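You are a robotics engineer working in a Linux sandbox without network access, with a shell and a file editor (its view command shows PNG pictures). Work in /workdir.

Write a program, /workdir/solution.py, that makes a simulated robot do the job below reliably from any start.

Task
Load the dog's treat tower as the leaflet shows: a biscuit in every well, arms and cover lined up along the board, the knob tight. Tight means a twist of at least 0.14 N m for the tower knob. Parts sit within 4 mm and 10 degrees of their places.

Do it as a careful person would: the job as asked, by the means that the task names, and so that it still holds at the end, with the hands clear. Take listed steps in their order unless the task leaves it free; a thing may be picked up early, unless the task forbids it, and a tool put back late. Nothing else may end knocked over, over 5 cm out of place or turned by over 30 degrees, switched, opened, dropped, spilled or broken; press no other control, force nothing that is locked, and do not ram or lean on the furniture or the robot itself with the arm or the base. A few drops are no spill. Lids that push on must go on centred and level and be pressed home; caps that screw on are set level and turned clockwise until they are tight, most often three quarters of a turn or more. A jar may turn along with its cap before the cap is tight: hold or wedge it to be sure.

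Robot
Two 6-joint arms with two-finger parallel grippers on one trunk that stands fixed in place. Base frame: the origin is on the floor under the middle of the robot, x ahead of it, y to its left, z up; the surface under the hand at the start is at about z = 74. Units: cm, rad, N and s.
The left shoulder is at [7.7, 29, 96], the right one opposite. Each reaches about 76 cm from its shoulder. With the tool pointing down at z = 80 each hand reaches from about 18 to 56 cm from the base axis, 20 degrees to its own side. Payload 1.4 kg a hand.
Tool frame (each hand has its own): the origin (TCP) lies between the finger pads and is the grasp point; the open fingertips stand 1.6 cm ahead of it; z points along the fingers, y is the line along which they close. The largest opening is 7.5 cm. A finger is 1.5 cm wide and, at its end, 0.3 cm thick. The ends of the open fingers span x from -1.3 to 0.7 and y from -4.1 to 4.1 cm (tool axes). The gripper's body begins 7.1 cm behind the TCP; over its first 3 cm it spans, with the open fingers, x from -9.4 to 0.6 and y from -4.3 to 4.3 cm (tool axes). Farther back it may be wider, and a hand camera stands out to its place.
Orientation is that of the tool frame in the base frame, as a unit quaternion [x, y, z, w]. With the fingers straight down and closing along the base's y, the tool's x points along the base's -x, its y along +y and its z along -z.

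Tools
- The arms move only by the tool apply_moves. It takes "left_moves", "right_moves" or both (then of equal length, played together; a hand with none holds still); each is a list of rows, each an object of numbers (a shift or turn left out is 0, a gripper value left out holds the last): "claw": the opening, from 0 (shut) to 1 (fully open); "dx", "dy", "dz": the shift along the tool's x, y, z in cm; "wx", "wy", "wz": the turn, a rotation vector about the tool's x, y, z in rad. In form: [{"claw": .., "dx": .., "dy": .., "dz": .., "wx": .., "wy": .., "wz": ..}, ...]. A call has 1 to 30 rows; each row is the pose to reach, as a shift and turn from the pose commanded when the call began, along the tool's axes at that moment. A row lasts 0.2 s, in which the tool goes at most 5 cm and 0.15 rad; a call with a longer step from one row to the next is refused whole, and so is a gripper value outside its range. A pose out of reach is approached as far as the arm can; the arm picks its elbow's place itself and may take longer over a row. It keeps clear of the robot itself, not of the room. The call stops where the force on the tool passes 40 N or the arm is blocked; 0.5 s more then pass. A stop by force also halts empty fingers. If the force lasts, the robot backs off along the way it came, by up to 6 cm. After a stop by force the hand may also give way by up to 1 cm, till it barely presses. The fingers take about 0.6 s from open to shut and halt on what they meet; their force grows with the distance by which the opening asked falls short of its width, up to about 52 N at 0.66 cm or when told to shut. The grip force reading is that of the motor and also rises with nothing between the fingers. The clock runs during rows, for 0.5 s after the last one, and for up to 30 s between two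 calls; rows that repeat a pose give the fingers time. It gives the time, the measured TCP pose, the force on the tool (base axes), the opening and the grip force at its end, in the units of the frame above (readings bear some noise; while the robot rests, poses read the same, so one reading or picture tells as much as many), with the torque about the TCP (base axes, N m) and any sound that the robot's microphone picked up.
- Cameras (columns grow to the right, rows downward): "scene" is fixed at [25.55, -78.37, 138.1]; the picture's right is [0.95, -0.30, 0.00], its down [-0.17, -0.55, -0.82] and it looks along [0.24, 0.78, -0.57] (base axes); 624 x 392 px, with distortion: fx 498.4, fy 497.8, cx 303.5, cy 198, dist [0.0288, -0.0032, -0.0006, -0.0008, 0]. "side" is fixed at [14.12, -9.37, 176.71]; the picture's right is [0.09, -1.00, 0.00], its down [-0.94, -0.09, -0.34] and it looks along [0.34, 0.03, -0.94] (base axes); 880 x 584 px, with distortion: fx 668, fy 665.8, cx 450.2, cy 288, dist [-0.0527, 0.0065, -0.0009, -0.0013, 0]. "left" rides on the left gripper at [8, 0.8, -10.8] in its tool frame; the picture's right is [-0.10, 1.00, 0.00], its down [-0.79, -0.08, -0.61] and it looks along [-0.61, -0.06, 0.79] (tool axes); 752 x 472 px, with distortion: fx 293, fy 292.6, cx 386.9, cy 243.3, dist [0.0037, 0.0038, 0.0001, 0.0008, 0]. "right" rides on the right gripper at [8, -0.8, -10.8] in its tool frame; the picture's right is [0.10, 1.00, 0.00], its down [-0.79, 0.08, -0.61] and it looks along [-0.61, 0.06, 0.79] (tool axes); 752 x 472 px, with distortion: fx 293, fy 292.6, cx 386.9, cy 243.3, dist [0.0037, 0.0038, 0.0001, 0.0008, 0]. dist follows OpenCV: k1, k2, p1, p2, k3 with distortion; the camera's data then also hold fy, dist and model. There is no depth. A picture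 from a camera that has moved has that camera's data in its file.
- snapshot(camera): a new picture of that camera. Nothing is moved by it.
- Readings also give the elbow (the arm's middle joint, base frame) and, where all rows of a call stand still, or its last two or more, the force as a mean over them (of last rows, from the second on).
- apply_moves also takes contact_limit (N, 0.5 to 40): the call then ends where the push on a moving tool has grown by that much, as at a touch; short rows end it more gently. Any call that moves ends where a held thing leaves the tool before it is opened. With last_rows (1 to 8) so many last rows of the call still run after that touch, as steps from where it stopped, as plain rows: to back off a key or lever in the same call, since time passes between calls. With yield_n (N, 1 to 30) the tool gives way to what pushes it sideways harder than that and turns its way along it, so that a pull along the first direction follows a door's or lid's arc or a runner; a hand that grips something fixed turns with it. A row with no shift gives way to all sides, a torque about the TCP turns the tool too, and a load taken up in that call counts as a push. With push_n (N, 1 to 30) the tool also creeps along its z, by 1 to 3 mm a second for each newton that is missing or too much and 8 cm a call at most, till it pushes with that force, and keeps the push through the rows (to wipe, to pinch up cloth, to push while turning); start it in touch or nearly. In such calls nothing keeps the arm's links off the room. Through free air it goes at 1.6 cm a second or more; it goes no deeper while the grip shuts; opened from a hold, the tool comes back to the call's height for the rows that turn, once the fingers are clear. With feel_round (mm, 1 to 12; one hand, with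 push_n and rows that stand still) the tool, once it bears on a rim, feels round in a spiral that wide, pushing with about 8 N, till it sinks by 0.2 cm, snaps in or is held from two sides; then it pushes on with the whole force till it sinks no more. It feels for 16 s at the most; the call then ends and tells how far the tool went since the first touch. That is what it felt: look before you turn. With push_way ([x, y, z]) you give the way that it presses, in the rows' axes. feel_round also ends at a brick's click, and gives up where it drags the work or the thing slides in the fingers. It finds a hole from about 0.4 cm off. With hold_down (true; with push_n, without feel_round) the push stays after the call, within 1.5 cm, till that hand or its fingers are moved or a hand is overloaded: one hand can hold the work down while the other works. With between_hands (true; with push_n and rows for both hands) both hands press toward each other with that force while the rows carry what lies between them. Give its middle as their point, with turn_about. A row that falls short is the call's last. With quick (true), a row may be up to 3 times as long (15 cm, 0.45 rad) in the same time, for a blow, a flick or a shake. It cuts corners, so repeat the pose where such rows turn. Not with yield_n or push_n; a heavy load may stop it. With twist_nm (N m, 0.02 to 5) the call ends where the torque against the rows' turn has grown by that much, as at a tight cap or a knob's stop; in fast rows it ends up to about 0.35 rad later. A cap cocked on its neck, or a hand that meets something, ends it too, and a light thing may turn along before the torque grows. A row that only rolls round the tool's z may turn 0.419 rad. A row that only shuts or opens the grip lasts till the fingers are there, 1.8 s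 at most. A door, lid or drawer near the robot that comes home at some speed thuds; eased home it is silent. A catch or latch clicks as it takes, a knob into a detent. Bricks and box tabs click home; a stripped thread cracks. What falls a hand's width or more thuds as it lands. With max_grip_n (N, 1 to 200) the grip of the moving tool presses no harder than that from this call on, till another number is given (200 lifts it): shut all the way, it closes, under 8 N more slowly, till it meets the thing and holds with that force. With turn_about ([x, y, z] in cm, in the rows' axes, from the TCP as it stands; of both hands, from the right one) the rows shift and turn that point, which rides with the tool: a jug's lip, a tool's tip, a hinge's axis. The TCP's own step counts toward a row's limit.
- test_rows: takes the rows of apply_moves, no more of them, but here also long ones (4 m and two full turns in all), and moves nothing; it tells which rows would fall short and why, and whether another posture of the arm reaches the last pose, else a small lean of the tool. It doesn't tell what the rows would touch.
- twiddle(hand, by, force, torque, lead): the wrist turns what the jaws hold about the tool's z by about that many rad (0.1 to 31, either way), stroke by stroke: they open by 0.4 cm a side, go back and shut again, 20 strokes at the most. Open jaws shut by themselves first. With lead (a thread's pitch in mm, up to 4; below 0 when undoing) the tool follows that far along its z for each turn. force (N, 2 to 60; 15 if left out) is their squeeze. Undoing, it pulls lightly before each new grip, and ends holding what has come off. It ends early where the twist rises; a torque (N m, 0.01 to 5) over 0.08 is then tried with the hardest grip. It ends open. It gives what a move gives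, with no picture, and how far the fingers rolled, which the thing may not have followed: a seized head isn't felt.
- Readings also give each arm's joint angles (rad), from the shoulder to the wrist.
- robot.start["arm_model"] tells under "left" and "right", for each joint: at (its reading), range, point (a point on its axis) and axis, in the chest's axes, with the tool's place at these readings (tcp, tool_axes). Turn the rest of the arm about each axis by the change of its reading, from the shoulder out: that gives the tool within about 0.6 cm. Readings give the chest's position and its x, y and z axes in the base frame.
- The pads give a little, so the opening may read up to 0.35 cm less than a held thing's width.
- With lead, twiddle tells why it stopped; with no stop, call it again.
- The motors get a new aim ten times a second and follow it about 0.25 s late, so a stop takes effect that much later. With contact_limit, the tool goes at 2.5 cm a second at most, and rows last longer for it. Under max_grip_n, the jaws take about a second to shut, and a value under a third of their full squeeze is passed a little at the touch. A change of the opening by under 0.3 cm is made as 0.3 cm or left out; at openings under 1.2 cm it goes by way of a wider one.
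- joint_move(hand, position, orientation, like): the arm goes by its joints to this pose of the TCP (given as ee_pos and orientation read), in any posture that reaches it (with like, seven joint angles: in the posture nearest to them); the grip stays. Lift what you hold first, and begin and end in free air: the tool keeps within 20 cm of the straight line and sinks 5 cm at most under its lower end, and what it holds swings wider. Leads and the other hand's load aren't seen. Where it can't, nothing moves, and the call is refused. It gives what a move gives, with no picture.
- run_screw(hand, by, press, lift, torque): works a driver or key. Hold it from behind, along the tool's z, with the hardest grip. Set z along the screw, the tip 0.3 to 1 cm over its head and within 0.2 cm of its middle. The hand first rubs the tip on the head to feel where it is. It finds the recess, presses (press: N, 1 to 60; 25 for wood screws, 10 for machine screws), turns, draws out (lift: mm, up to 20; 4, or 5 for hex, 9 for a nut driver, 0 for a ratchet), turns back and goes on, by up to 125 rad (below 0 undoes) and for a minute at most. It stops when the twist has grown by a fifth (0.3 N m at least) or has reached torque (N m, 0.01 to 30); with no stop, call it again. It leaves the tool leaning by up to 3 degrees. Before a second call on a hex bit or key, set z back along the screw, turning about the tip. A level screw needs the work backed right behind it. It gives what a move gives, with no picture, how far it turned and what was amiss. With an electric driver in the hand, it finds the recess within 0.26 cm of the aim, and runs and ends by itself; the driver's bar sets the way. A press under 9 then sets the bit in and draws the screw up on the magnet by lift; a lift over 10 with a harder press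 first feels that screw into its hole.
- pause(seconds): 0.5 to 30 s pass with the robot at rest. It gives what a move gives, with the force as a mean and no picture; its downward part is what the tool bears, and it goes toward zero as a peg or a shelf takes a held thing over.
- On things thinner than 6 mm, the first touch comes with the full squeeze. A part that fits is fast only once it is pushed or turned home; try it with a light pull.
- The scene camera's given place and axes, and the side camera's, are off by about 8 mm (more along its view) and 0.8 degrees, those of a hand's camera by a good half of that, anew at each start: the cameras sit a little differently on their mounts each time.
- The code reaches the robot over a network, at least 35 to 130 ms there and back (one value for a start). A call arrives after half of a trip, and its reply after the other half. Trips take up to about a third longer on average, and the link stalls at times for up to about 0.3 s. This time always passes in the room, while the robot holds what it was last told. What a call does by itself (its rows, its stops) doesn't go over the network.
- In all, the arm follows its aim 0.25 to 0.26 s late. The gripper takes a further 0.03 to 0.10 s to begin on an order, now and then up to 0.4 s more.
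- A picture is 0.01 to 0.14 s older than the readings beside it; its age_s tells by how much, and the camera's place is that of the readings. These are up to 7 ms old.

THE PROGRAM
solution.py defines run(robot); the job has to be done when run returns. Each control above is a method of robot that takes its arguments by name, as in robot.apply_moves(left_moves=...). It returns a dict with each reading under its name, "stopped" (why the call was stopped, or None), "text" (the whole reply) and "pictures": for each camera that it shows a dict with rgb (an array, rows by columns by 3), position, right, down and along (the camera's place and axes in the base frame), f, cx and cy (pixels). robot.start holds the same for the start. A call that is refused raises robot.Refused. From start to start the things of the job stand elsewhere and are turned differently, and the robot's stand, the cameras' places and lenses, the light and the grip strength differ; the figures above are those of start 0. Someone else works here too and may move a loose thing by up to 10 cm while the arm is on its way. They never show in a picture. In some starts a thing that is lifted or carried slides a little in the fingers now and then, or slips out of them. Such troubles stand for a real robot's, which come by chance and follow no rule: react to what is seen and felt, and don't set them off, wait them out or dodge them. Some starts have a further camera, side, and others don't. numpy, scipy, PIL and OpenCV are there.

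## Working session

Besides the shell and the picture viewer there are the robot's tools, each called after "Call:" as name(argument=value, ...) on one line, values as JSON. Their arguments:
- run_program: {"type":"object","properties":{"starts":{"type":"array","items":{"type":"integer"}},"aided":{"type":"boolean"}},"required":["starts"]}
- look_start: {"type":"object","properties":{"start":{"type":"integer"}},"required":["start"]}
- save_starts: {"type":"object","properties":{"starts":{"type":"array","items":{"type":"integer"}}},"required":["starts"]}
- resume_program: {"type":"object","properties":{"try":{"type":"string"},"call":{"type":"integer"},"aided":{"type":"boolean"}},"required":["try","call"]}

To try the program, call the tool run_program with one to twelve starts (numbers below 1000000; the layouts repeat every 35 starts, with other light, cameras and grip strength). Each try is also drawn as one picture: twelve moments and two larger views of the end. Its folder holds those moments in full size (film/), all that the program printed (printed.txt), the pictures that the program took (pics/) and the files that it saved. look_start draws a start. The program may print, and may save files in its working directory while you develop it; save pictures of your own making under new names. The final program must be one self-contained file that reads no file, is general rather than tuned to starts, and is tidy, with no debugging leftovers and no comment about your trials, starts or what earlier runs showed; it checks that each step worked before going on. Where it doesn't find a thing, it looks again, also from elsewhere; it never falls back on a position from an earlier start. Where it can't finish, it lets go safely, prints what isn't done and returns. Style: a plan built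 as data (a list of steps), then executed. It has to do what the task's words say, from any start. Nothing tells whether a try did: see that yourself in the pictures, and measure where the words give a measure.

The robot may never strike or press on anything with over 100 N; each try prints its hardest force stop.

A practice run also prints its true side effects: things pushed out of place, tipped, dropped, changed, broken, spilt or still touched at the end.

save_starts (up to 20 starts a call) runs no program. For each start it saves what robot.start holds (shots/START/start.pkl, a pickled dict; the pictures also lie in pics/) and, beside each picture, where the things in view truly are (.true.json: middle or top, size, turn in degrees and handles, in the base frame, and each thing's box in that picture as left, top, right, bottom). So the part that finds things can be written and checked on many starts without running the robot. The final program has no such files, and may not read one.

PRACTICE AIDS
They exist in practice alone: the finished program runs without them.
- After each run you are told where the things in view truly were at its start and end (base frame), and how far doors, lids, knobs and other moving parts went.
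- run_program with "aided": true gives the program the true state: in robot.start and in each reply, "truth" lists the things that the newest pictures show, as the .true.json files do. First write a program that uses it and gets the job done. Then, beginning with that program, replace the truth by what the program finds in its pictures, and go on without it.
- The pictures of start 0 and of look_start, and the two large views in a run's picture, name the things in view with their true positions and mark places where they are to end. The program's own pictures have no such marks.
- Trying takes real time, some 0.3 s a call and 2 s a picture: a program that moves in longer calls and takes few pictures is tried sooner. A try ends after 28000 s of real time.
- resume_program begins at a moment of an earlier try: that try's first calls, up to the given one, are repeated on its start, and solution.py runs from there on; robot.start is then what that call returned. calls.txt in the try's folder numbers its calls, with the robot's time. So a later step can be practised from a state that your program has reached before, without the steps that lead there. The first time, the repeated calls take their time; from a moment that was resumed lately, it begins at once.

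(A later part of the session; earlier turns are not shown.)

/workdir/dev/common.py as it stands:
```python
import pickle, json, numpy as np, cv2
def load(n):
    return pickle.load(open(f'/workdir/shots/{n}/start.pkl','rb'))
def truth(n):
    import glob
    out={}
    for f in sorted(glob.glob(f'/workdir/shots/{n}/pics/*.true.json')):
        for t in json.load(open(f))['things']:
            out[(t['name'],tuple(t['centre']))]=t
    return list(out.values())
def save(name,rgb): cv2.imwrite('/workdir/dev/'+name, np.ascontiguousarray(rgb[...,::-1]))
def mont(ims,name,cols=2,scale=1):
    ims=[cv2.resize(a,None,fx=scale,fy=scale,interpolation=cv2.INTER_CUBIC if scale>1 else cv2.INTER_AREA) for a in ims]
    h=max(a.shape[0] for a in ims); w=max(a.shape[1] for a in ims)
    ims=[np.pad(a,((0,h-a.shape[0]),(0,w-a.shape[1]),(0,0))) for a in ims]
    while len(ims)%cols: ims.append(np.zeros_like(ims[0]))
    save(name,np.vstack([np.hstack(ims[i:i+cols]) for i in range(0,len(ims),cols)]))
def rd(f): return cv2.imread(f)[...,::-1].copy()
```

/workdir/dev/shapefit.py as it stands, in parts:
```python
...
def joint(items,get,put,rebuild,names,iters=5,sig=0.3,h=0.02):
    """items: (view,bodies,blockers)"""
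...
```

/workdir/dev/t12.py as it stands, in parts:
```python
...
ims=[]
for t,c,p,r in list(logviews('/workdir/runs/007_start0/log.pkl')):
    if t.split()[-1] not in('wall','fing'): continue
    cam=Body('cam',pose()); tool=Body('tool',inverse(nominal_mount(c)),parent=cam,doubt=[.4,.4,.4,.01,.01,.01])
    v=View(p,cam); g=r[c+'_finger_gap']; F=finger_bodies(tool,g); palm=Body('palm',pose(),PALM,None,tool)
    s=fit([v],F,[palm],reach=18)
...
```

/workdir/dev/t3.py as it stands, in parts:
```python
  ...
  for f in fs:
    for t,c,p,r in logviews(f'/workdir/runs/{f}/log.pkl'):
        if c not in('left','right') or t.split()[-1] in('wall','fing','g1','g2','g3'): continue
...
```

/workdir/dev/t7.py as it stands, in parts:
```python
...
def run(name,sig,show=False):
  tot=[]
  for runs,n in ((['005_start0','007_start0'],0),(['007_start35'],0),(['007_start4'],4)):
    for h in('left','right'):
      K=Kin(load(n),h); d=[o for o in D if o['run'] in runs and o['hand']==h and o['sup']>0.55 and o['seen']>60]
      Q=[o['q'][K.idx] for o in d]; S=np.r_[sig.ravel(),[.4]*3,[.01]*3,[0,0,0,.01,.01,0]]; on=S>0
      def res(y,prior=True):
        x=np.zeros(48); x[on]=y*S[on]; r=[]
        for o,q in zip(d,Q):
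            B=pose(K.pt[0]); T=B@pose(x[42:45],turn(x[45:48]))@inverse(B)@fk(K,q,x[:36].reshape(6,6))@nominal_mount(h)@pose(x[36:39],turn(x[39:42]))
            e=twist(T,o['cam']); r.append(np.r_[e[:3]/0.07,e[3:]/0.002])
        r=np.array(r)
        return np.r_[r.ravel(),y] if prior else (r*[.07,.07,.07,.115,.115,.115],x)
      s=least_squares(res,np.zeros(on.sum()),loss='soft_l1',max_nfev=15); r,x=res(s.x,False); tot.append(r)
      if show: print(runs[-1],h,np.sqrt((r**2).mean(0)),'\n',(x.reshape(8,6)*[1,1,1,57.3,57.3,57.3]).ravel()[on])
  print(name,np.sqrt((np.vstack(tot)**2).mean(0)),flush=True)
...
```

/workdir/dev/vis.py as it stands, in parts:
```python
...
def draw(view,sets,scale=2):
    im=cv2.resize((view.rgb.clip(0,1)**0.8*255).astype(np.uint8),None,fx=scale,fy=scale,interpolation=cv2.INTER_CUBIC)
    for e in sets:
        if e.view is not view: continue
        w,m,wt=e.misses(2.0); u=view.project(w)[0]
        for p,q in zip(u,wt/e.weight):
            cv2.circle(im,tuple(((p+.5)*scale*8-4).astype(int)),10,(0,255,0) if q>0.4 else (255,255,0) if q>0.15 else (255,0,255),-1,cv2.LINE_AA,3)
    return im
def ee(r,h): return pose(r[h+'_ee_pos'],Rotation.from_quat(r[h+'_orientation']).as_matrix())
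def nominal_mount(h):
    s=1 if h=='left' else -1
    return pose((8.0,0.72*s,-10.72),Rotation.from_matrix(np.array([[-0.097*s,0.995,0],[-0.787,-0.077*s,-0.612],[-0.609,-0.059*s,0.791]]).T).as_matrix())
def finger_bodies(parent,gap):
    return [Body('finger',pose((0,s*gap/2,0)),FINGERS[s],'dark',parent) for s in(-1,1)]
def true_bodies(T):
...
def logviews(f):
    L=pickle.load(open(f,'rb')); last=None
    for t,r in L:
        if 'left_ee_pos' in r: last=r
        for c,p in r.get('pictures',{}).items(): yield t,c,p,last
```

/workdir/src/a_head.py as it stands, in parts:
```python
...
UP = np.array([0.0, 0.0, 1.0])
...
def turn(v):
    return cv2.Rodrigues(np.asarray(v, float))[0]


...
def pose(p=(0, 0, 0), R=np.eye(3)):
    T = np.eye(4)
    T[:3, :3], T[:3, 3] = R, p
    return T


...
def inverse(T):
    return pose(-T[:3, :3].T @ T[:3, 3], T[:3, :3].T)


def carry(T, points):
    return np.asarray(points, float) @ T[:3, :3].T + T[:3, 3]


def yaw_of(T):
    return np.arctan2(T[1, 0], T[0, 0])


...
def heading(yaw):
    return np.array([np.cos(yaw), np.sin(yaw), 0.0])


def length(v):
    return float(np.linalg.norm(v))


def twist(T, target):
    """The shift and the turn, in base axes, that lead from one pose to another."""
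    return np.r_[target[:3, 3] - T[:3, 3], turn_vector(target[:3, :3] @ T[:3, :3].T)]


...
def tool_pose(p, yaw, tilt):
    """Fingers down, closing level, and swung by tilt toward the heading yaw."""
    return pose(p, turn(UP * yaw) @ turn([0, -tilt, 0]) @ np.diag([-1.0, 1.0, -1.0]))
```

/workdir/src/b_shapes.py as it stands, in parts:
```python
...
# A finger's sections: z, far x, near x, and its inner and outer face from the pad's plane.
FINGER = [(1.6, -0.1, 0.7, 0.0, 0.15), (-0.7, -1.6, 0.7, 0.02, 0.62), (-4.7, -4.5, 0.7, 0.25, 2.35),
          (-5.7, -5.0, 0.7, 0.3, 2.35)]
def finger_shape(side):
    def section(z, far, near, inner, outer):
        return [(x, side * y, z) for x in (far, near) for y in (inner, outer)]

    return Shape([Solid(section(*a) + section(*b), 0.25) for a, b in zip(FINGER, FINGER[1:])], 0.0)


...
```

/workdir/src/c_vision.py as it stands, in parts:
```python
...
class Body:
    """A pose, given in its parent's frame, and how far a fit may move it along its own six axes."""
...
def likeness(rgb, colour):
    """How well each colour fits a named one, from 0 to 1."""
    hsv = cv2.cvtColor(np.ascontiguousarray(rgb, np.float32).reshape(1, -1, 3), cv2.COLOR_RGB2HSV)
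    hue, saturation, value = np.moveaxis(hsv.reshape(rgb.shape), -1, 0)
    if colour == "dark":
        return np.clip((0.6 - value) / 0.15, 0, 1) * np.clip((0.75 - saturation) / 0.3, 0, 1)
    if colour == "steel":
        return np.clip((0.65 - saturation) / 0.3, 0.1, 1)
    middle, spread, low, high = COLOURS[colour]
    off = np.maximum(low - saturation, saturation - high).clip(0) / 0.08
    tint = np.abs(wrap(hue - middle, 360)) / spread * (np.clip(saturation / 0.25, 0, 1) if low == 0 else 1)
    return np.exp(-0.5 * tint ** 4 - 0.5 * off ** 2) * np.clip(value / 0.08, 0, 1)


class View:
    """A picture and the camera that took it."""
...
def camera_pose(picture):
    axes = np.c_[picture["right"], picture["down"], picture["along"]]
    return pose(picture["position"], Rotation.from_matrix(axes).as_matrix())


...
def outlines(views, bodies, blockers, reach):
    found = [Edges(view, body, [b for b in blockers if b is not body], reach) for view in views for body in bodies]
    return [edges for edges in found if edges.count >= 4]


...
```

View /workdir/dev/a.png

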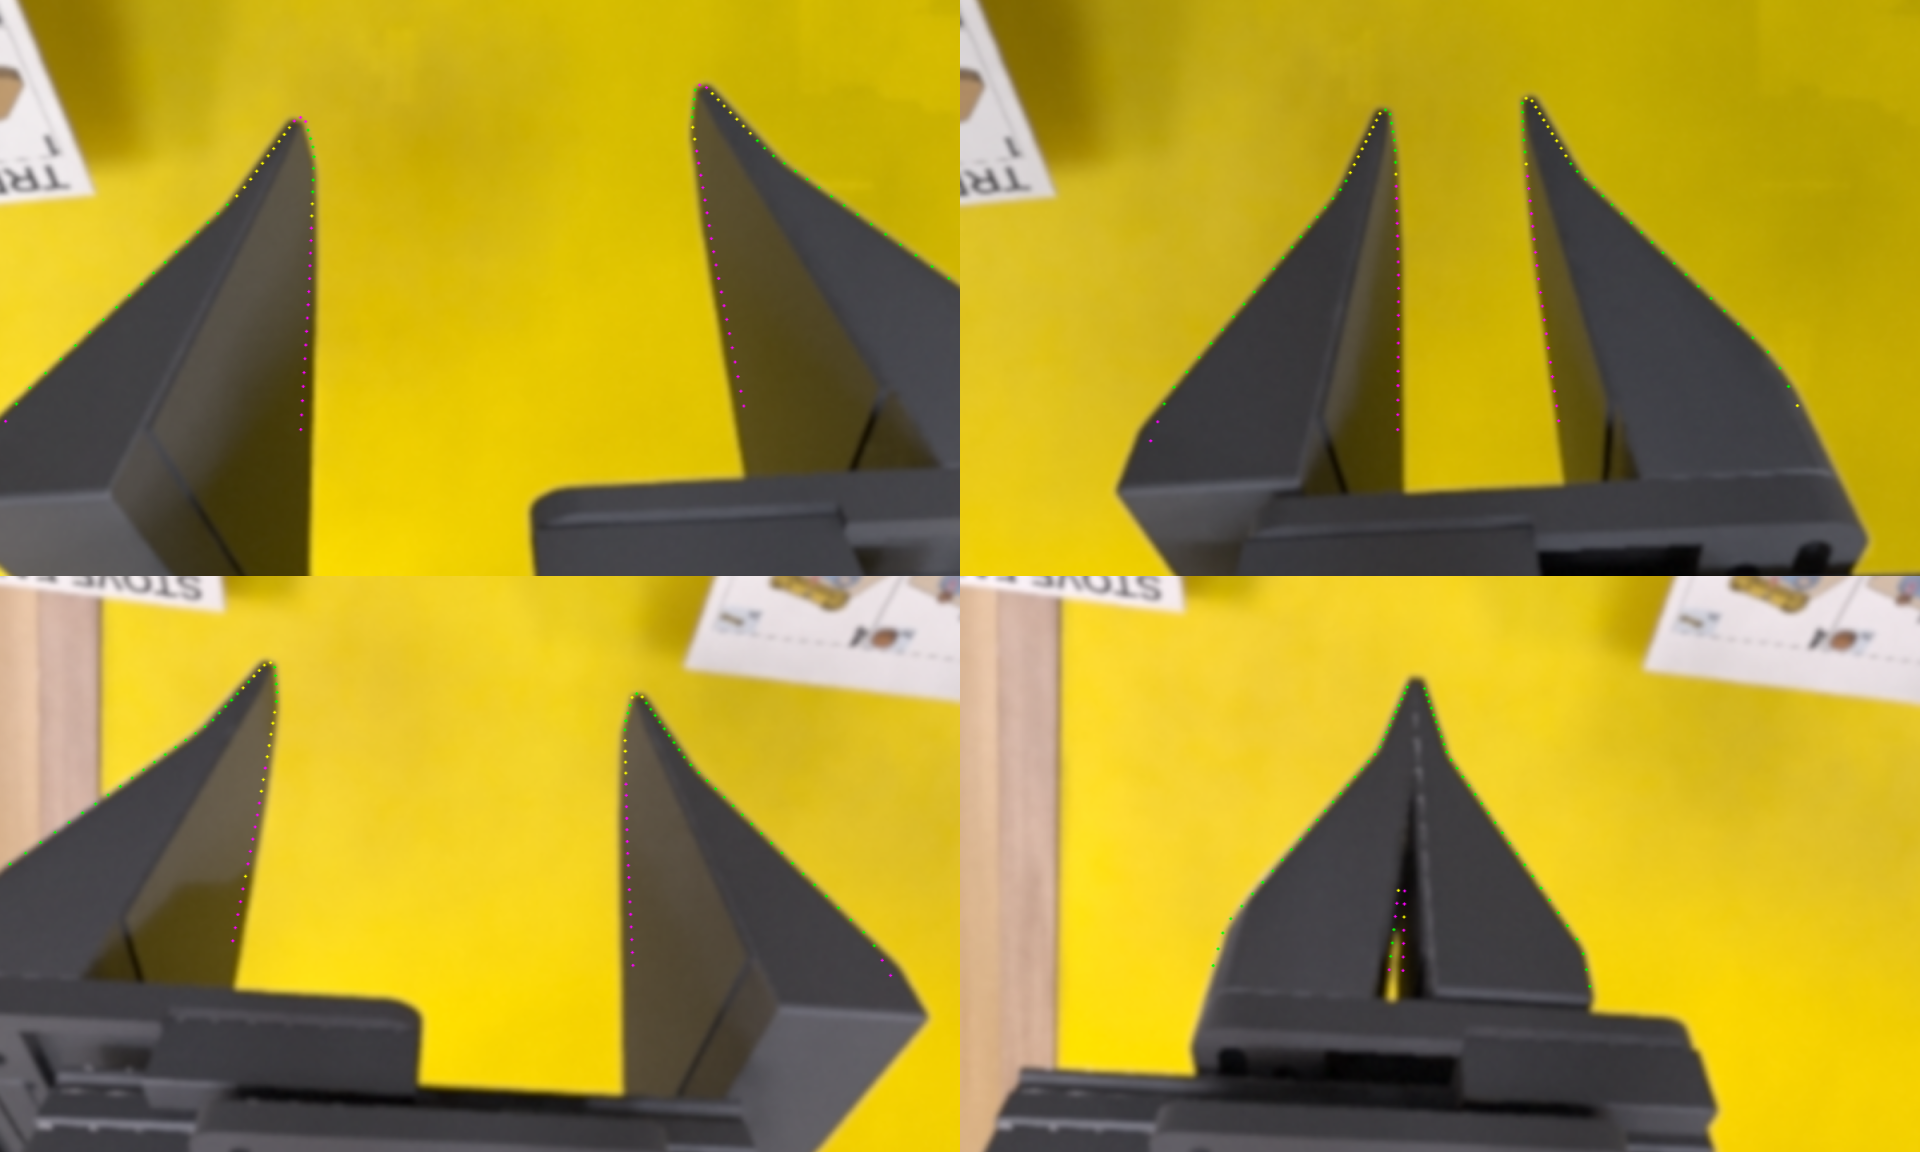

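```bash
cd /workdir/dev; cat > t13.py <<'E'
from shapefit import *
import vis
vis.FINGER=[list(r) for r in [(1.6, -0.1, 0.7, 0.0, 0.2),(0.6,-0.9,0.7,0,0.4), (-0.7, -1.6, 0.7, 0.0, 0.62), (-4.7, -4.5, 0.7, 0.15, 2.35),(-5.7, -5.0, 0.7, 0.2, 2.35)]]
items=[];allF=[];tools={};side=[]
def rebuild():
    vis.FINGERS={s:vis.finger_shape(s) for s in(-1,1)}
    for b in allF: b.shape=vis.FINGERS[b.side]
def fb(tool,g):
    F=finger_bodies(tool,g); F[0].side,F[1].side=-1,1; allF.extend(F); rebuild(); return F
for f in ('007_start0','007_start35','007_start4'):
  for t,c,p,r in list(logviews(f'/workdir/runs/{f}/log.pkl')):
    if t.split()[-1] in('wall','fing'):
        if (f,c) not in tools:
            cam=Body('cam',pose()); tools[f,c]=Body('tool',inverse(nominal_mount(c)),parent=cam,doubt=[.4,.4,.4,.008,.008,.008]); tools[f,c].prior=tools[f,c].local
        tool=tools[f,c]; v=View(p,tool.parent); F=fb(tool,r[c+'_finger_gap']); palm=Body('palm',pose(),PALM,None,tool)
        if t.endswith('wall'): fit([v],F,[palm],reach=18)
        items.append((v,F,[palm]))
    if t.split()[-1] in('g1','g2','g3') and c=='left':
        B=[b for b in true_bodies(truth(4 if f.endswith('4') else 0))]
        cam=Body('cam',camera_pose(p),doubt=[1,1,1,.06,.06,.06]); v=View(p,cam); fit([v],B,[],reach=36); cam.doubt*=0
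        side.append((v,ee(r,'right')))
names=[f'{i}_{k}' for i in range(5) for k in range(5) if not(i==0 and k in(0,2,3)) and not(i in(1,4) and k==0)]
get=lambda n:vis.FINGER[int(n[0])][int(n[2])]
def put(n,x): vis.FINGER[int(n[0])][int(n[2])]=x
joint(items,get,put,rebuild,names,iters=10,sig=0.4,h=0.01)
print(np.array(vis.FINGER))
for (f,c),t in tools.items(): print(f,c,twist(nominal_mount(c),inverse(t.local))*[1,1,1,57,57,57])
ims=[]
for v,F,K in items[:8]:
    s=outlines([v],F,F+K,6); ims.append(draw(v,s,3)[480:1200,560:1760])
mont([ims[i] for i in (0,2,4,7)],'a.png',2,0.7)
mont([draw(v,[],1) for v,T in side[:3]],'b.png',3,1)
E
python t13.py
```

```text
0 support 0.548 rms 1.02
1 support 0.544 rms 0.89
2 support 0.550 rms 0.69
3 support 0.515 rms 0.58
4 support 0.477 rms 0.51
5 support 0.479 rms 0.50
6 support 0.487 rms 0.49
7 support 0.499 rms 0.48
8 support 0.504 rms 0.47
9 support 0.507 rms 0.47
{'0_1': -0.377, '0_4': 0.251, '1_1': -1.411, '1_2': 0.841, '1_3': 0.016, '1_4': 0.327, '2_0': -1.152, '2_1': -2.731, '2_2': 0.789, '2_3': 0.049, '2_4': 0.68, '3_0': -4.98, '3_1': -5.282, '3_2': 0.9, '3_3': 0.193, '3_4': 2.172, '4_1': -5.0, '4_2': 0.99, '4_3': 0.283, '4_4': 2.293}
[[ 1.6  -0.38  0.7   0.    0.25]
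 [ 0.6  -1.41  0.84  0.02  0.33]
 [-1.15 -2.73  0.79  0.05  0.68]
 [-4.98 -5.28  0.9   0.19  2.17]
 [-5.7  -5.    0.99  0.28  2.29]]
007_start0 left [-0.6  -0.28  0.65  0.23 -0.02  0.18]
007_start0 right [ 0.06  0.35 -0.53 -0.39  0.07 -0.47]
007_start35 left [ 0.69  0.46 -0.29  0.4  -0.18  0.16]
007_start35 right [ 0.34 -0.02 -0.28  0.07  0.04 -0.36]
007_start4 left [ 0.03  0.16 -0.17 -0.19  0.12  0.53]
007_start4 right [ 0.23 -0.14  0.54 -0.41 -0.25 -0.38]
```

View /workdir/dev/a.png

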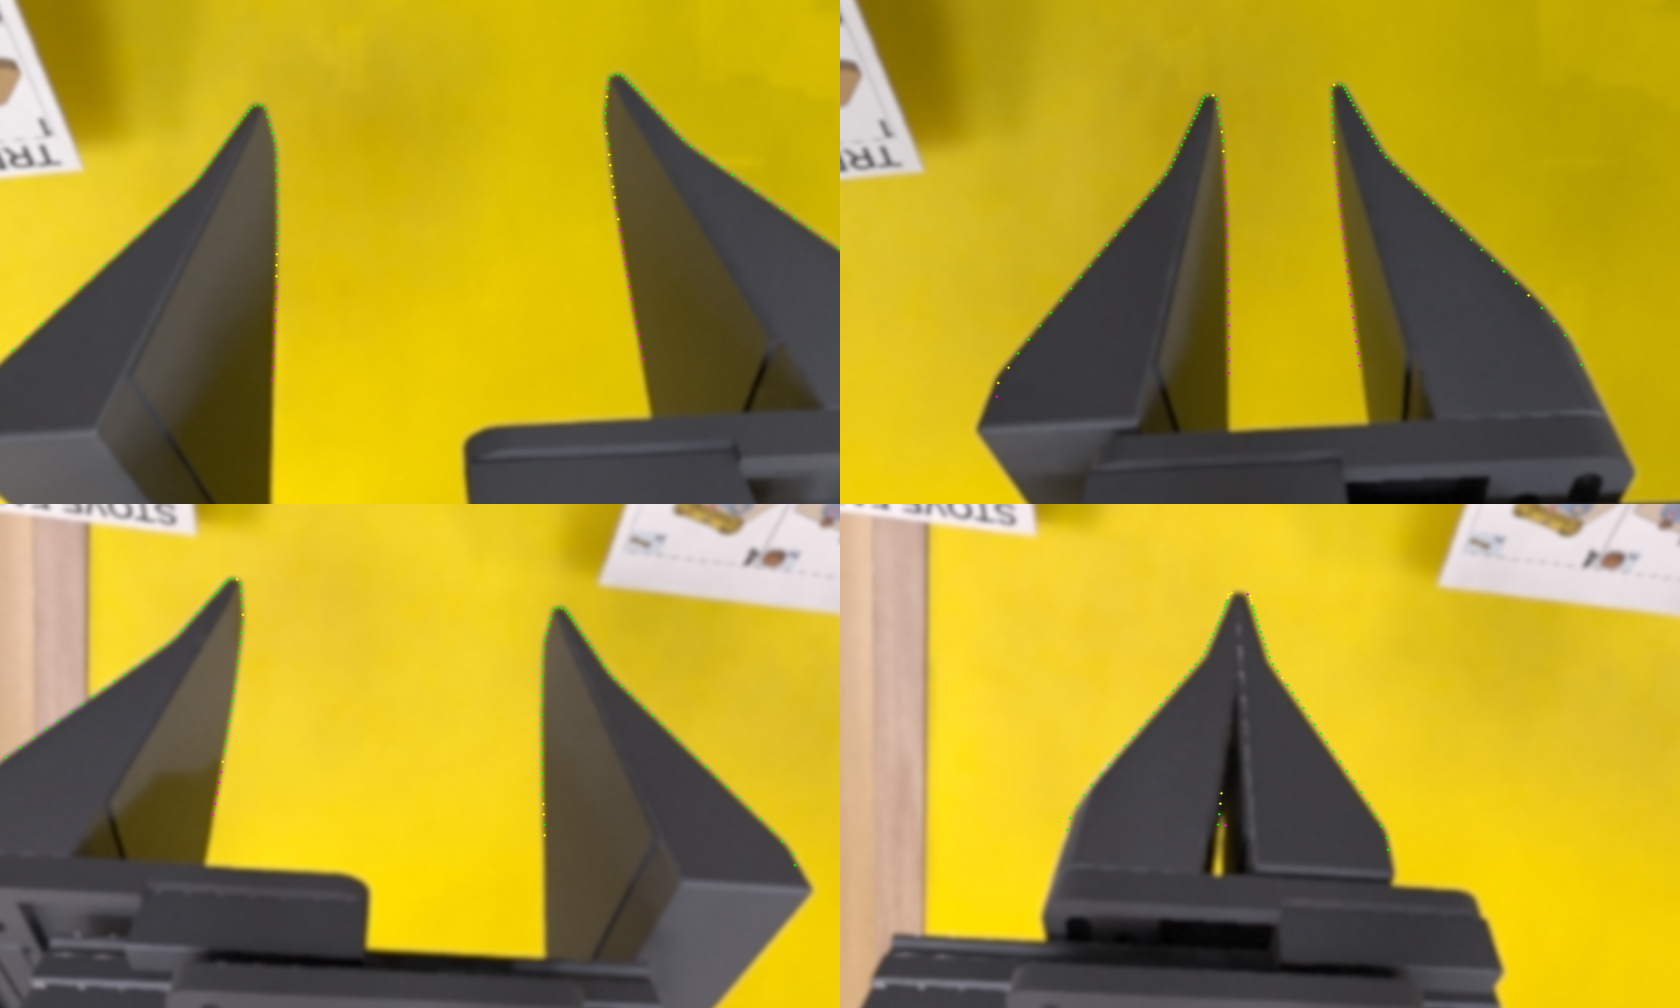

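View /workdir/dev/b.png

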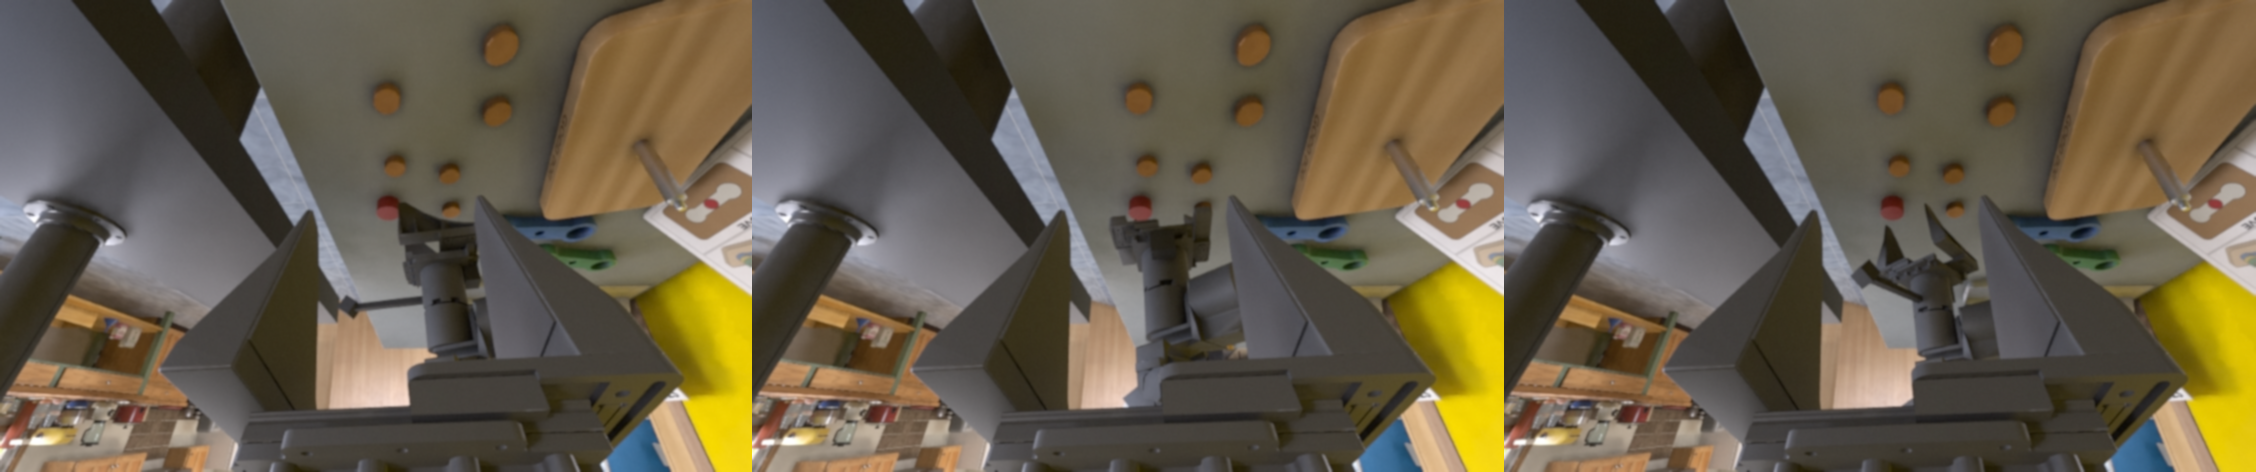

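```bash
cd /workdir/dev; sed -i 's/return np.clip((0.6 - value) \/ 0.15, 0, 1) \* np.clip((0.75 - saturation) \/ 0.3, 0, 1)/return np.clip((0.6 - value) \/ 0.15, 0, 1) * np.clip((1.1 - saturation) \/ 0.6, 0, 1)/' ../src/c_vision.py
python - <<'E'
s=open('t13.py').read()
import re
s=re.sub(r"vis.FINGER=\[list.*","vis.FINGER=[list(r) for r in [(1.6,-0.35,0.7,0,0.22),(0.6,-1.3,0.72,0,0.36),(-1.1,-2.8,0.75,0.04,0.68),(-4.9,-6.5,0.8,0.12,2.2),(-5.7,-7,0.8,0.2,2.3)]]",s)
s=s.replace("if not(i==0 and k in(0,2,3))","if k!=2 and not(i==0 and k in(0,2,3)) and (i,k)!=(1,3)")
s=s.replace("0.72,0,0.36","0.7,0,0.36").replace("0.75,0.04","0.7,0.04").replace("-6.5,0.8","-6.5,0.7").replace("-7,0.8","-7,0.7").replace("iters=10","iters=14")
open('t13.py','w').write(s)
E
python t13.py | tail -14
```

```text
12 support 0.604 rms 0.44
13 support 0.605 rms 0.43
{'0_1': -0.546, '0_4': 0.096, '1_1': -1.556, '1_4': 0.3, '2_0': -1.324, '2_1': -3.266, '2_3': 0.101, '2_4': 0.631, '3_0': -4.803, '3_1': -5.935, '3_3': 0.165, '3_4': 2.067, '4_1': -7.0, '4_3': 0.24, '4_4': 2.407}
[[ 1.6  -0.55  0.7   0.    0.1 ]
 [ 0.6  -1.56  0.7   0.    0.3 ]
 [-1.32 -3.27  0.7   0.1   0.63]
 [-4.8  -5.94  0.7   0.16  2.07]
 [-5.7  -7.    0.7   0.24  2.41]]
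007_start0 left [-0.85 -0.34  0.6   0.08  0.39 -0.06]
007_start0 right [-0.21  0.4  -0.57 -0.3   0.46 -0.32]
007_start35 left [ 0.51  0.41 -0.48  0.33  0.03 -0.04]
007_start35 right [ 0.07  0.04 -0.35  0.21  0.47 -0.14]
007_start4 left [-0.2   0.07 -0.26 -0.37  0.46  0.25]
007_start4 right [-0.05 -0.08  0.5  -0.31  0.21 -0.14]
```

```bash
cd /workdir; python - <<'E'
s=open('src/b_shapes.py').read()
a=s.index("FINGER = ["); b=s.index("\n\n",a)
s=s[:a]+"""FINGER = [(1.6, -0.45, 0.7, 0.0, 0.2), (0.6, -1.45, 0.7, 0.0, 0.32), (-1.25, -3.0, 0.7, 0.06, 0.66),
          (-4.85, -6.0, 0.7, 0.15, 2.12), (-5.7, -7.0, 0.7, 0.24, 2.35)]"""+s[b:]
open('src/b_shapes.py','w').write(s)
E
cat > src/d_arm.py <<'E'
# ---------------------------------------------------------------- kinematics
def cross(a, b):
    return np.array([a[1] * b[2] - a[2] * b[1], a[2] * b[0] - a[0] * b[2], a[0] * b[1] - a[1] * b[0]])


def angle_about(axis, a, b):
    """The turn about an axis that leads from one direction to another."""
    return np.arctan2(axis @ cross(a, b), a @ b - (a @ axis) * (b @ axis))


class Chain:
    """The six moving joints of one arm: swing, shoulder, elbow, and the wrist's pitch, yaw and roll."""

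    def __init__(self, start, side):
        model = start["arm_model"][side]
        chest = pose(start["chest position"], np.array(start["chest axes"]).T)
        self.moving = [i for i, (low, high) in enumerate(model["range"]) if high > low]
        self.rest = np.array(model["at"])[self.moving]
        self.low, self.high = np.array(model["range"])[self.moving].T
        self.points = p = carry(chest, np.array(model["point"])[self.moving])
        axes = np.array(model["axis"])[self.moving] @ chest[:3, :3].T
        self.axes = a = axes / np.linalg.norm(axes, axis=1)[:, None]
        self.tool = chest @ pose(model["tcp"], Rotation.from_matrix(np.array(model["tool_axes"]).T).as_matrix())
        self.wrist = p[5] + a[5] * ((p[4] - p[5]) @ a[5])

    def links(self, q):
        """How each link has moved from its rest."""
        T, out = np.eye(4), []
        for point, axis, angle in zip(self.points, self.axes, q - self.rest):
            R = turn(axis * angle)
            T = T @ pose(point - R @ point, R)
            out.append(T)
        return np.array(out)

    def forward(self, q):
        return self.links(q)[-1] @ self.tool

    def joints(self, q):
        """The tool's pose, and each joint's place and axis."""
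        links = self.links(q)
        places = np.einsum("nij,nj->ni", links[:, :3, :3], self.points) + links[:, :3, 3]
        return links[-1] @ self.tool, places, np.einsum("nij,nj->ni", links[:, :3, :3], self.axes)

    def jacobian(self, q):
        T, places, axes = self.joints(q)
        return T, np.vstack([np.cross(axes, T[:3, 3] - places).T, axes.T])

    def solve(self, target):
        """The joint angles for a pose, elbow up; the arm stretches toward one that is too far."""
        p, a = self.points, self.axes
        motion = target @ inverse(self.tool)
        wrist = carry(motion, self.wrist)
        swing = angle_about(a[0], self.wrist - p[0], wrist - p[0])
        back = turn(-swing * a[0])
        wrist, R = back @ (wrist - p[0]) + p[0], back @ motion[:3, :3]
        along = R @ a[5]
        sideways = a[1] * np.sign(cross(a[4], a[5]) @ a[1])
        yaw = np.arcsin(np.clip(along @ sideways, -1, 1)) - np.arcsin(a[5] @ sideways)
        yawed = turn(a[4] * yaw)
        pitch = angle_about(a[1], yawed @ a[5], along)
        pitched = turn(a[1] * pitch)
        roll = angle_about(a[5], a[4], (pitched @ yawed).T @ R @ a[4])
        span = wrist - pitched @ (self.wrist - p[3]) - p[1]
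        upper, fore = p[2] - p[1], p[3] - p[2]
        bend = np.arccos(np.clip((span @ span - upper @ upper - fore @ fore) / (2 * length(upper) * length(fore)), -1, 1))
        elbow = bend - angle_about(a[1], upper, fore)
        shoulder = angle_about(a[1], upper + turn(a[1] * elbow) @ fore, span)
        return self.rest + [swing, shoulder, elbow, pitch - shoulder - elbow, yaw, roll]

    def room(self, q):
        """How far the joints are from their stops, and the elbow from being straight."""
        return min((q - self.low).min(), (self.high - q).min(), q[2] - STRAIGHT)


STRAIGHT = 0.25


E
cd dev; cat > t14.py <<'E'
from vis import *
import time
for h in('left','right'):
    C=Chain(load(3),h); rng=np.random.default_rng(0); E=[]
    t=time.time()
    for i in range(300):
        q=C.rest+rng.uniform(-.7,.7,6); T=C.forward(q); E.append(C.solve(T)-q)
    print(np.abs(E).max(0)*1e3,(time.time()-t)/300)
    print(angle_about(C.axes[1],C.points[2]-C.points[1],C.points[3]-C.points[2]),C.rest[2])
for tilt in (0,20,30,35,40,45,50,55):
  print('tilt',tilt)
  for z in (76,82,90):
    row=[]
    for off in (0,20,40,60,80,-40,-60,-80):
        ok=[d for d in np.arange(15,75,.5) if C.room(C.solve(tool_pose((6+d,-30,z),np.radians(off),np.radians(tilt))))>0.1]
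        row.append('%d:%.0f-%.1f'%(off,min(ok),max(ok)) if ok else '-')
    print('  ',z,*row)
E
python t14.py
```

```text
[0.23 0.11 0.28 0.2  0.14 0.19] 0.00020795583724975586
1.2478953947804672 1.48772
[0.27 0.11 0.26 0.2  0.17 0.23] 0.00020157496134440105
1.3259903933234787 1.56591
tilt 0
   76 0:15-48.5 20:15-49.0 40:15-49.5 60:15-51.0 80:15-52.0 -40:15-49.5 -60:15-51.0 -80:15-52.0
   82 0:15-48.0 20:15-48.0 40:15-48.5 60:15-50.0 80:15-51.0 -40:15-48.5 -60:15-50.0 -80:15-51.0
   90 0:15-44.0 20:15-44.0 40:15-45.0 60:15-46.0 80:15-47.5 -40:15-45.0 -60:15-46.0 -80:15-47.5
tilt 20
   76 0:16-57.0 20:16-57.0 40:16-56.5 60:15-55.0 80:15-53.5 -40:16-56.5 -60:15-55.0 -80:15-53.5
   82 0:15-56.5 20:15-56.0 40:15-55.5 60:15-54.5 80:15-53.0 -40:15-55.5 -60:15-54.5 -80:15-53.0
   90 0:15-54.0 20:15-54.0 40:15-53.0 60:15-52.0 80:15-49.5 -40:15-53.0 -60:15-52.0 -80:15-49.5
tilt 30
   76 0:21-61.5 20:20-61.0 40:18-59.5 60:15-57.0 80:15-54.0 -40:18-59.5 -60:15-57.0 -80:15-54.0
   82 0:17-60.5 20:16-60.0 40:15-58.5 60:15-56.5 80:15-53.5 -40:15-58.5 -60:15-56.5 -80:15-53.5
   90 0:15-58.5 20:15-58.0 40:15-56.5 60:15-54.0 80:15-50.0 -40:15-56.5 -60:15-54.0 -80:15-50.0
tilt 35
   76 0:23-63.5 20:22-63.0 40:20-61.0 60:15-58.0 80:15-54.0 -40:20-61.0 -60:15-58.0 -80:15-54.0
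   82 0:20-63.0 20:18-62.0 40:15-60.5 60:15-57.5 80:15-53.5 -40:15-60.5 -60:15-57.5 -80:15-53.5
   90 0:15-61.0 20:15-60.0 40:15-58.0 60:15-55.0 80:15-50.0 -40:15-58.0 -60:15-55.0 -80:15-50.0
tilt 40
   76 0:26-65.5 20:24-64.5 40:21-62.5 60:15-59.0 80:16-54.5 -40:21-62.5 -60:15-59.0 -80:16-54.5
   82 0:22-65.0 20:21-64.0 40:16-62.0 60:15-58.0 80:16-53.5 -40:16-62.0 -60:15-58.0 -80:16-53.5
   90 0:15-63.0 20:15-62.5 40:15-60.0 60:15-56.0 80:16-50.5 -40:15-60.0 -60:15-56.0 -80:16-50.5
tilt 45
   76 0:27-67.0 20:26-66.5 40:22-64.0 60:15-59.5 80:19-54.0 -40:22-64.0 -60:15-59.5 -80:19-54.0
   82 0:26-67.0 20:24-66.0 40:18-63.5 60:15-59.0 80:19-53.5 -40:18-63.5 -60:15-59.0 -80:19-53.5
   90 0:15-65.0 20:15-64.5 40:15-61.5 60:15-57.0 80:19-50.5 -40:15-61.5 -60:15-57.0 -80:19-50.5
tilt 50
   76 0:29-69.0 20:28-68.0 40:23-65.0 60:15-60.5 80:23-54.0 -40:23-65.0 -60:15-60.5 -80:23-54.0
   82 0:28-68.5 20:26-67.5 40:20-65.0 60:15-60.0 80:23-53.5 -40:20-65.0 -60:15-60.0 -80:23-53.5
   90 0:15-67.5 20:15-66.5 40:15-63.5 60:15-58.5 80:23-50.0 -40:15-63.5 -60:15-58.5 -80:23-50.0
tilt 55
   76 0:30-70.5 20:29-69.5 40:24-66.5 60:16-61.5 80:28-54.0 -40:24-66.5 -60:16-61.5 -80:28-54.0
   82 0:30-70.5 20:28-69.5 40:22-66.5 60:16-61.0 80:28-53.5 -40:22-66.5 -60:16-61.0 -80:28-53.5
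   90 0:17-69.0 20:15-68.0 40:15-65.0 60:16-59.5 80:28-49.5 -40:15-65.0 -60:16-59.5 -80:28-50.0
```

```bash
cd /workdir/dev; cat > t15.py <<'E'
from vis import *
D=np.radians
for n in range(35):
    S=load(n); C={h:Chain(S,h) for h in('left','right')}; B=true_bodies(truth(n)); board=[b for b in B if b.name=='board'][0]; post=board.place; by=yaw_of(board.pose)
    def ok(h,p,yaw,t): q=C[h].solve(tool_pose(p,yaw,D(t))); return C[h].room(q)>0.1 and q[2]>0.5
    def rad(h,p): d=p-C[h].points[0]; return np.arctan2(d[1],d[0])
    T=range(20,61,5); out=[]
    def mint(f): return next((t for t in T if f(t)),99)
    for k,name in enumerate(('blue','yellow','green','white')):
        b=[x for x in B if x.name==name][0]; s=''
        for h in C:
            pick=min(mint(lambda t:ok(h,b.place-2.8*heading(y)+UP*1.9,y,t)) for y in(yaw_of(b.pose),yaw_of(b.pose)+np.pi))
            y=rad(h,post); put=mint(lambda t:ok(h,post-2.8*heading(y)+UP*15.5,y,t))
            s+=f'{h[0]}{pick}/{put} '
        out.append(name[0]+':'+s)
    sw=[]; we=[]
    for h in C:
        best=99
        for y in(by,by+np.pi):
            for beta in(-.5,0,.5): best=min(best,mint(lambda t:ok(h,post-7*heading(y)+UP*15,y+beta,t)))
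        sw.append(best)
    for sg in(-1,1):
        w=post+sg*6.8*heading(by); we.append(min(mint(lambda t:ok(h,w+UP*14,rad(h,w),t)) for h in C))
    kn=min(mint(lambda t:ok(h,post+UP*16,rad(h,post)+.35,t)) for h in C)
    far=max(min(mint(lambda t:ok(h,b.place+UP*2,rad(h,b.place),t)) for h in C) for b in B if b.name in('biscuit','knob'))
    print(n,*out,'swivel',sw,'wells',we,'knob',kn,'far',far)
E
python t15.py
```

```text
0 b:l99/40 r20/35  y:l20/40 r99/35  g:l99/40 r30/35  w:l20/40 r99/35  swivel [35, 55] wells [35, 40] knob 45 far 20
1 b:l45/20 r20/35  y:l20/20 r99/35  g:l99/20 r20/35  w:l20/20 r99/35  swivel [20, 40] wells [20, 35] knob 30 far 20
2 b:l99/50 r20/20  y:l30/50 r99/20  g:l99/50 r20/20  w:l20/50 r50/20  swivel [55, 30] wells [20, 30] knob 25 far 40
3 b:l99/35 r20/25  y:l20/35 r30/25  g:l99/35 r20/25  w:l20/35 r99/25  swivel [45, 25] wells [35, 25] knob 35 far 60
4 b:l99/25 r20/25  y:l20/25 r99/25  g:l99/25 r20/25  w:l20/25 r99/25  swivel [25, 25] wells [25, 20] knob 30 far 20
5 b:l99/35 r20/20  y:l20/35 r99/20  g:l99/35 r20/20  w:l20/35 r45/20  swivel [30, 20] wells [30, 20] knob 25 far 40
6 b:l99/25 r25/45  y:l20/25 r99/45  g:l99/25 r99/45  w:l20/25 r45/45  swivel [35, 50] wells [40, 30] knob 35 far 20
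7 b:l25/40 r20/40  y:l45/40 r99/40  g:l99/40 r20/40  w:l20/40 r99/40  swivel [40, 60] wells [35, 40] knob 50 far 20
8 b:l99/45 r25/40  y:l20/45 r99/40  g:l99/45 r20/40  w:l20/45 r99/40  swivel [55, 45] wells [40, 35] knob 45 far 20
9 b:l99/20 r20/20  y:l20/20 r99/20  g:l99/20 r20/20  w:l20/20 r99/20  swivel [20, 20] wells [20, 20] knob 20 far 25
10 b:l99/30 r20/35  y:l20/30 r99/35  g:l99/30 r30/35  w:l20/30 r99/35  swivel [35, 40] wells [35, 30] knob 40 far 20
11 b:l99/35 r30/40  y:l20/35 r99/40  g:l99/35 r20/40  w:l20/35 r99/40  swivel [45, 40] wells [35, 35] knob 45 far 20
12 b:l99/45 r20/35  y:l20/45 r99/35  g:l99/45 r20/35  w:l20/45 r99/35  swivel [55, 45] wells [45, 35] knob 45 far 20
13 b:l99/25 r20/25  y:l20/25 r50/25  g:l99/25 r20/25  w:l20/25 r99/25  swivel [25, 30] wells [25, 25] knob 30 far 30
14 b:l99/35 r20/20  y:l20/35 r20/20  g:l99/35 r20/20  w:l20/35 r99/20  swivel [40, 25] wells [35, 20] knob 30 far 20
15 b:l99/30 r25/35  y:l20/30 r99/35  g:l99/30 r20/35  w:l25/30 r99/35  swivel [40, 35] wells [30, 30] knob 35 far 20
16 b:l99/50 r20/25  y:l20/50 r99/25  g:l99/50 r20/25  w:l20/50 r55/25  swivel [50, 40] wells [35, 30] knob 35 far 20
17 b:l99/30 r20/35  y:l20/30 r20/35  g:l99/30 r25/35  w:l20/30 r99/35  swivel [30, 45] wells [25, 35] knob 40 far 20
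18 b:l99/40 r20/35  y:l45/40 r99/35  g:l99/40 r20/35  w:l20/40 r99/35  swivel [50, 40] wells [40, 30] knob 40 far 20
19 b:l99/30 r20/25  y:l20/30 r99/25  g:l99/30 r20/25  w:l99/30 r99/25  swivel [25, 35] wells [25, 25] knob 35 far 20
20 b:l99/40 r20/25  y:l20/40 r99/25  g:l99/40 r20/25  w:l20/40 r45/25  swivel [35, 35] wells [35, 25] knob 30 far 20
21 b:l99/50 r20/35  y:l20/50 r99/35  g:l99/50 r20/35  w:l20/50 r55/35  swivel [50, 50] wells [45, 35] knob 40 far 20
22 b:l50/20 r20/35  y:l20/20 r99/35  g:l99/20 r20/35  w:l20/20 r99/35  swivel [25, 35] wells [20, 30] knob 30 far 20
23 b:l99/99 r20/35  y:l20/99 r99/35  g:l99/99 r50/35  w:l20/99 r99/35  swivel [99, 55] wells [35, 45] knob 45 far 20
24 b:l99/30 r20/45  y:l20/30 r99/45  g:l99/30 r20/45  w:l20/30 r99/45  swivel [40, 50] wells [40, 30] knob 40 far 20
25 b:l99/40 r20/25  y:l20/40 r99/25  g:l99/40 r20/25  w:l20/40 r60/25  swivel [40, 30] wells [35, 25] knob 30 far 20
26 b:l99/35 r20/30  y:l20/35 r99/30  g:l99/35 r20/30  w:l20/35 r99/30  swivel [50, 25] wells [25, 35] knob 40 far 20
27 b:l99/40 r20/25  y:l20/40 r99/25  g:l99/40 r99/25  w:l20/40 r45/25  swivel [40, 35] wells [30, 25] knob 30 far 20
28 b:l99/35 r20/35  y:l30/35 r99/35  g:l99/35 r20/35  w:l20/35 r99/35  swivel [35, 45] wells [30, 35] knob 40 far 20
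29 b:l99/30 r20/20  y:l20/30 r99/20  g:l99/30 r20/20  w:l20/30 r40/20  swivel [25, 20] wells [20, 20] knob 20 far 20
30 b:l99/30 r20/30  y:l20/30 r99/30  g:l99/30 r20/30  w:l20/30 r99/30  swivel [30, 40] wells [30, 25] knob 35 far 20
31 b:l99/20 r20/30  y:l99/20 r99/30  g:l99/20 r20/30  w:l20/20 r99/30  swivel [40, 25] wells [25, 25] knob 30 far 20
32 b:l99/45 r20/20  y:l20/45 r99/20  g:l99/45 r20/20  w:l20/45 r30/20  swivel [45, 20] wells [20, 20] knob 20 far 20
33 b:l99/40 r20/25  y:l20/40 r99/25  g:l99/40 r20/25  w:l20/40 r50/25  swivel [45, 30] wells [40, 25] knob 35 far 20
34 b:l99/30 r20/45  y:l35/30 r99/45  g:l99/30 r25/45  w:l20/30 r99/45  swivel [35, 55] wells [30, 45] knob 40 far 20
```

```bash
cd /workdir/dev; cat > t16.py <<'E'
from vis import *
np.set_printoptions(precision=3)
L=pickle.load(open('/workdir/runs/008_start0/log.pkl','rb')); C=Chain(load(0),'right'); c='right'
X=[];Y=[]
for tag,qc,r,p in L:
    q=np.array(r[c+'_joint angles'])[C.moving]; T,J=C.jacobian(q); J[:3]/=100
    X.append(qc-q); Y.append(J.T@np.r_[r[c+'_mean force'],r[c+'_wrist_torque']])
X=np.array(X);Y=np.array(Y)
for j in range(6):
    a=np.polyfit(X[:,j],Y[:,j],1); print(j,a,np.std(Y[:,j]-np.polyval(a,X[:,j])),X[:,j].min(),X[:,j].max())
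E
python t16.py
```

```text
0 [-18.225   0.015] 0.10180735403497276 -0.008533246904131209 0.009466753095868807
1 [4.499 0.08 ] 0.3716660467663274 -0.042081656104157594 0.024918343895842465
2 [-64.627  -0.204] 0.6514155436762711 -0.022372134209510675 0.019627865790489363
3 [-38.63   -0.027] 0.5582569162025198 -0.02871306410824881 0.02828693589175124
4 [-0.837  0.027] 0.041282022045971 -0.016847364162545064 0.020152635837454858
5 [-2.496 -0.005] 0.025017785518880297 -0.017521366798584334 0.022478633201415663
```

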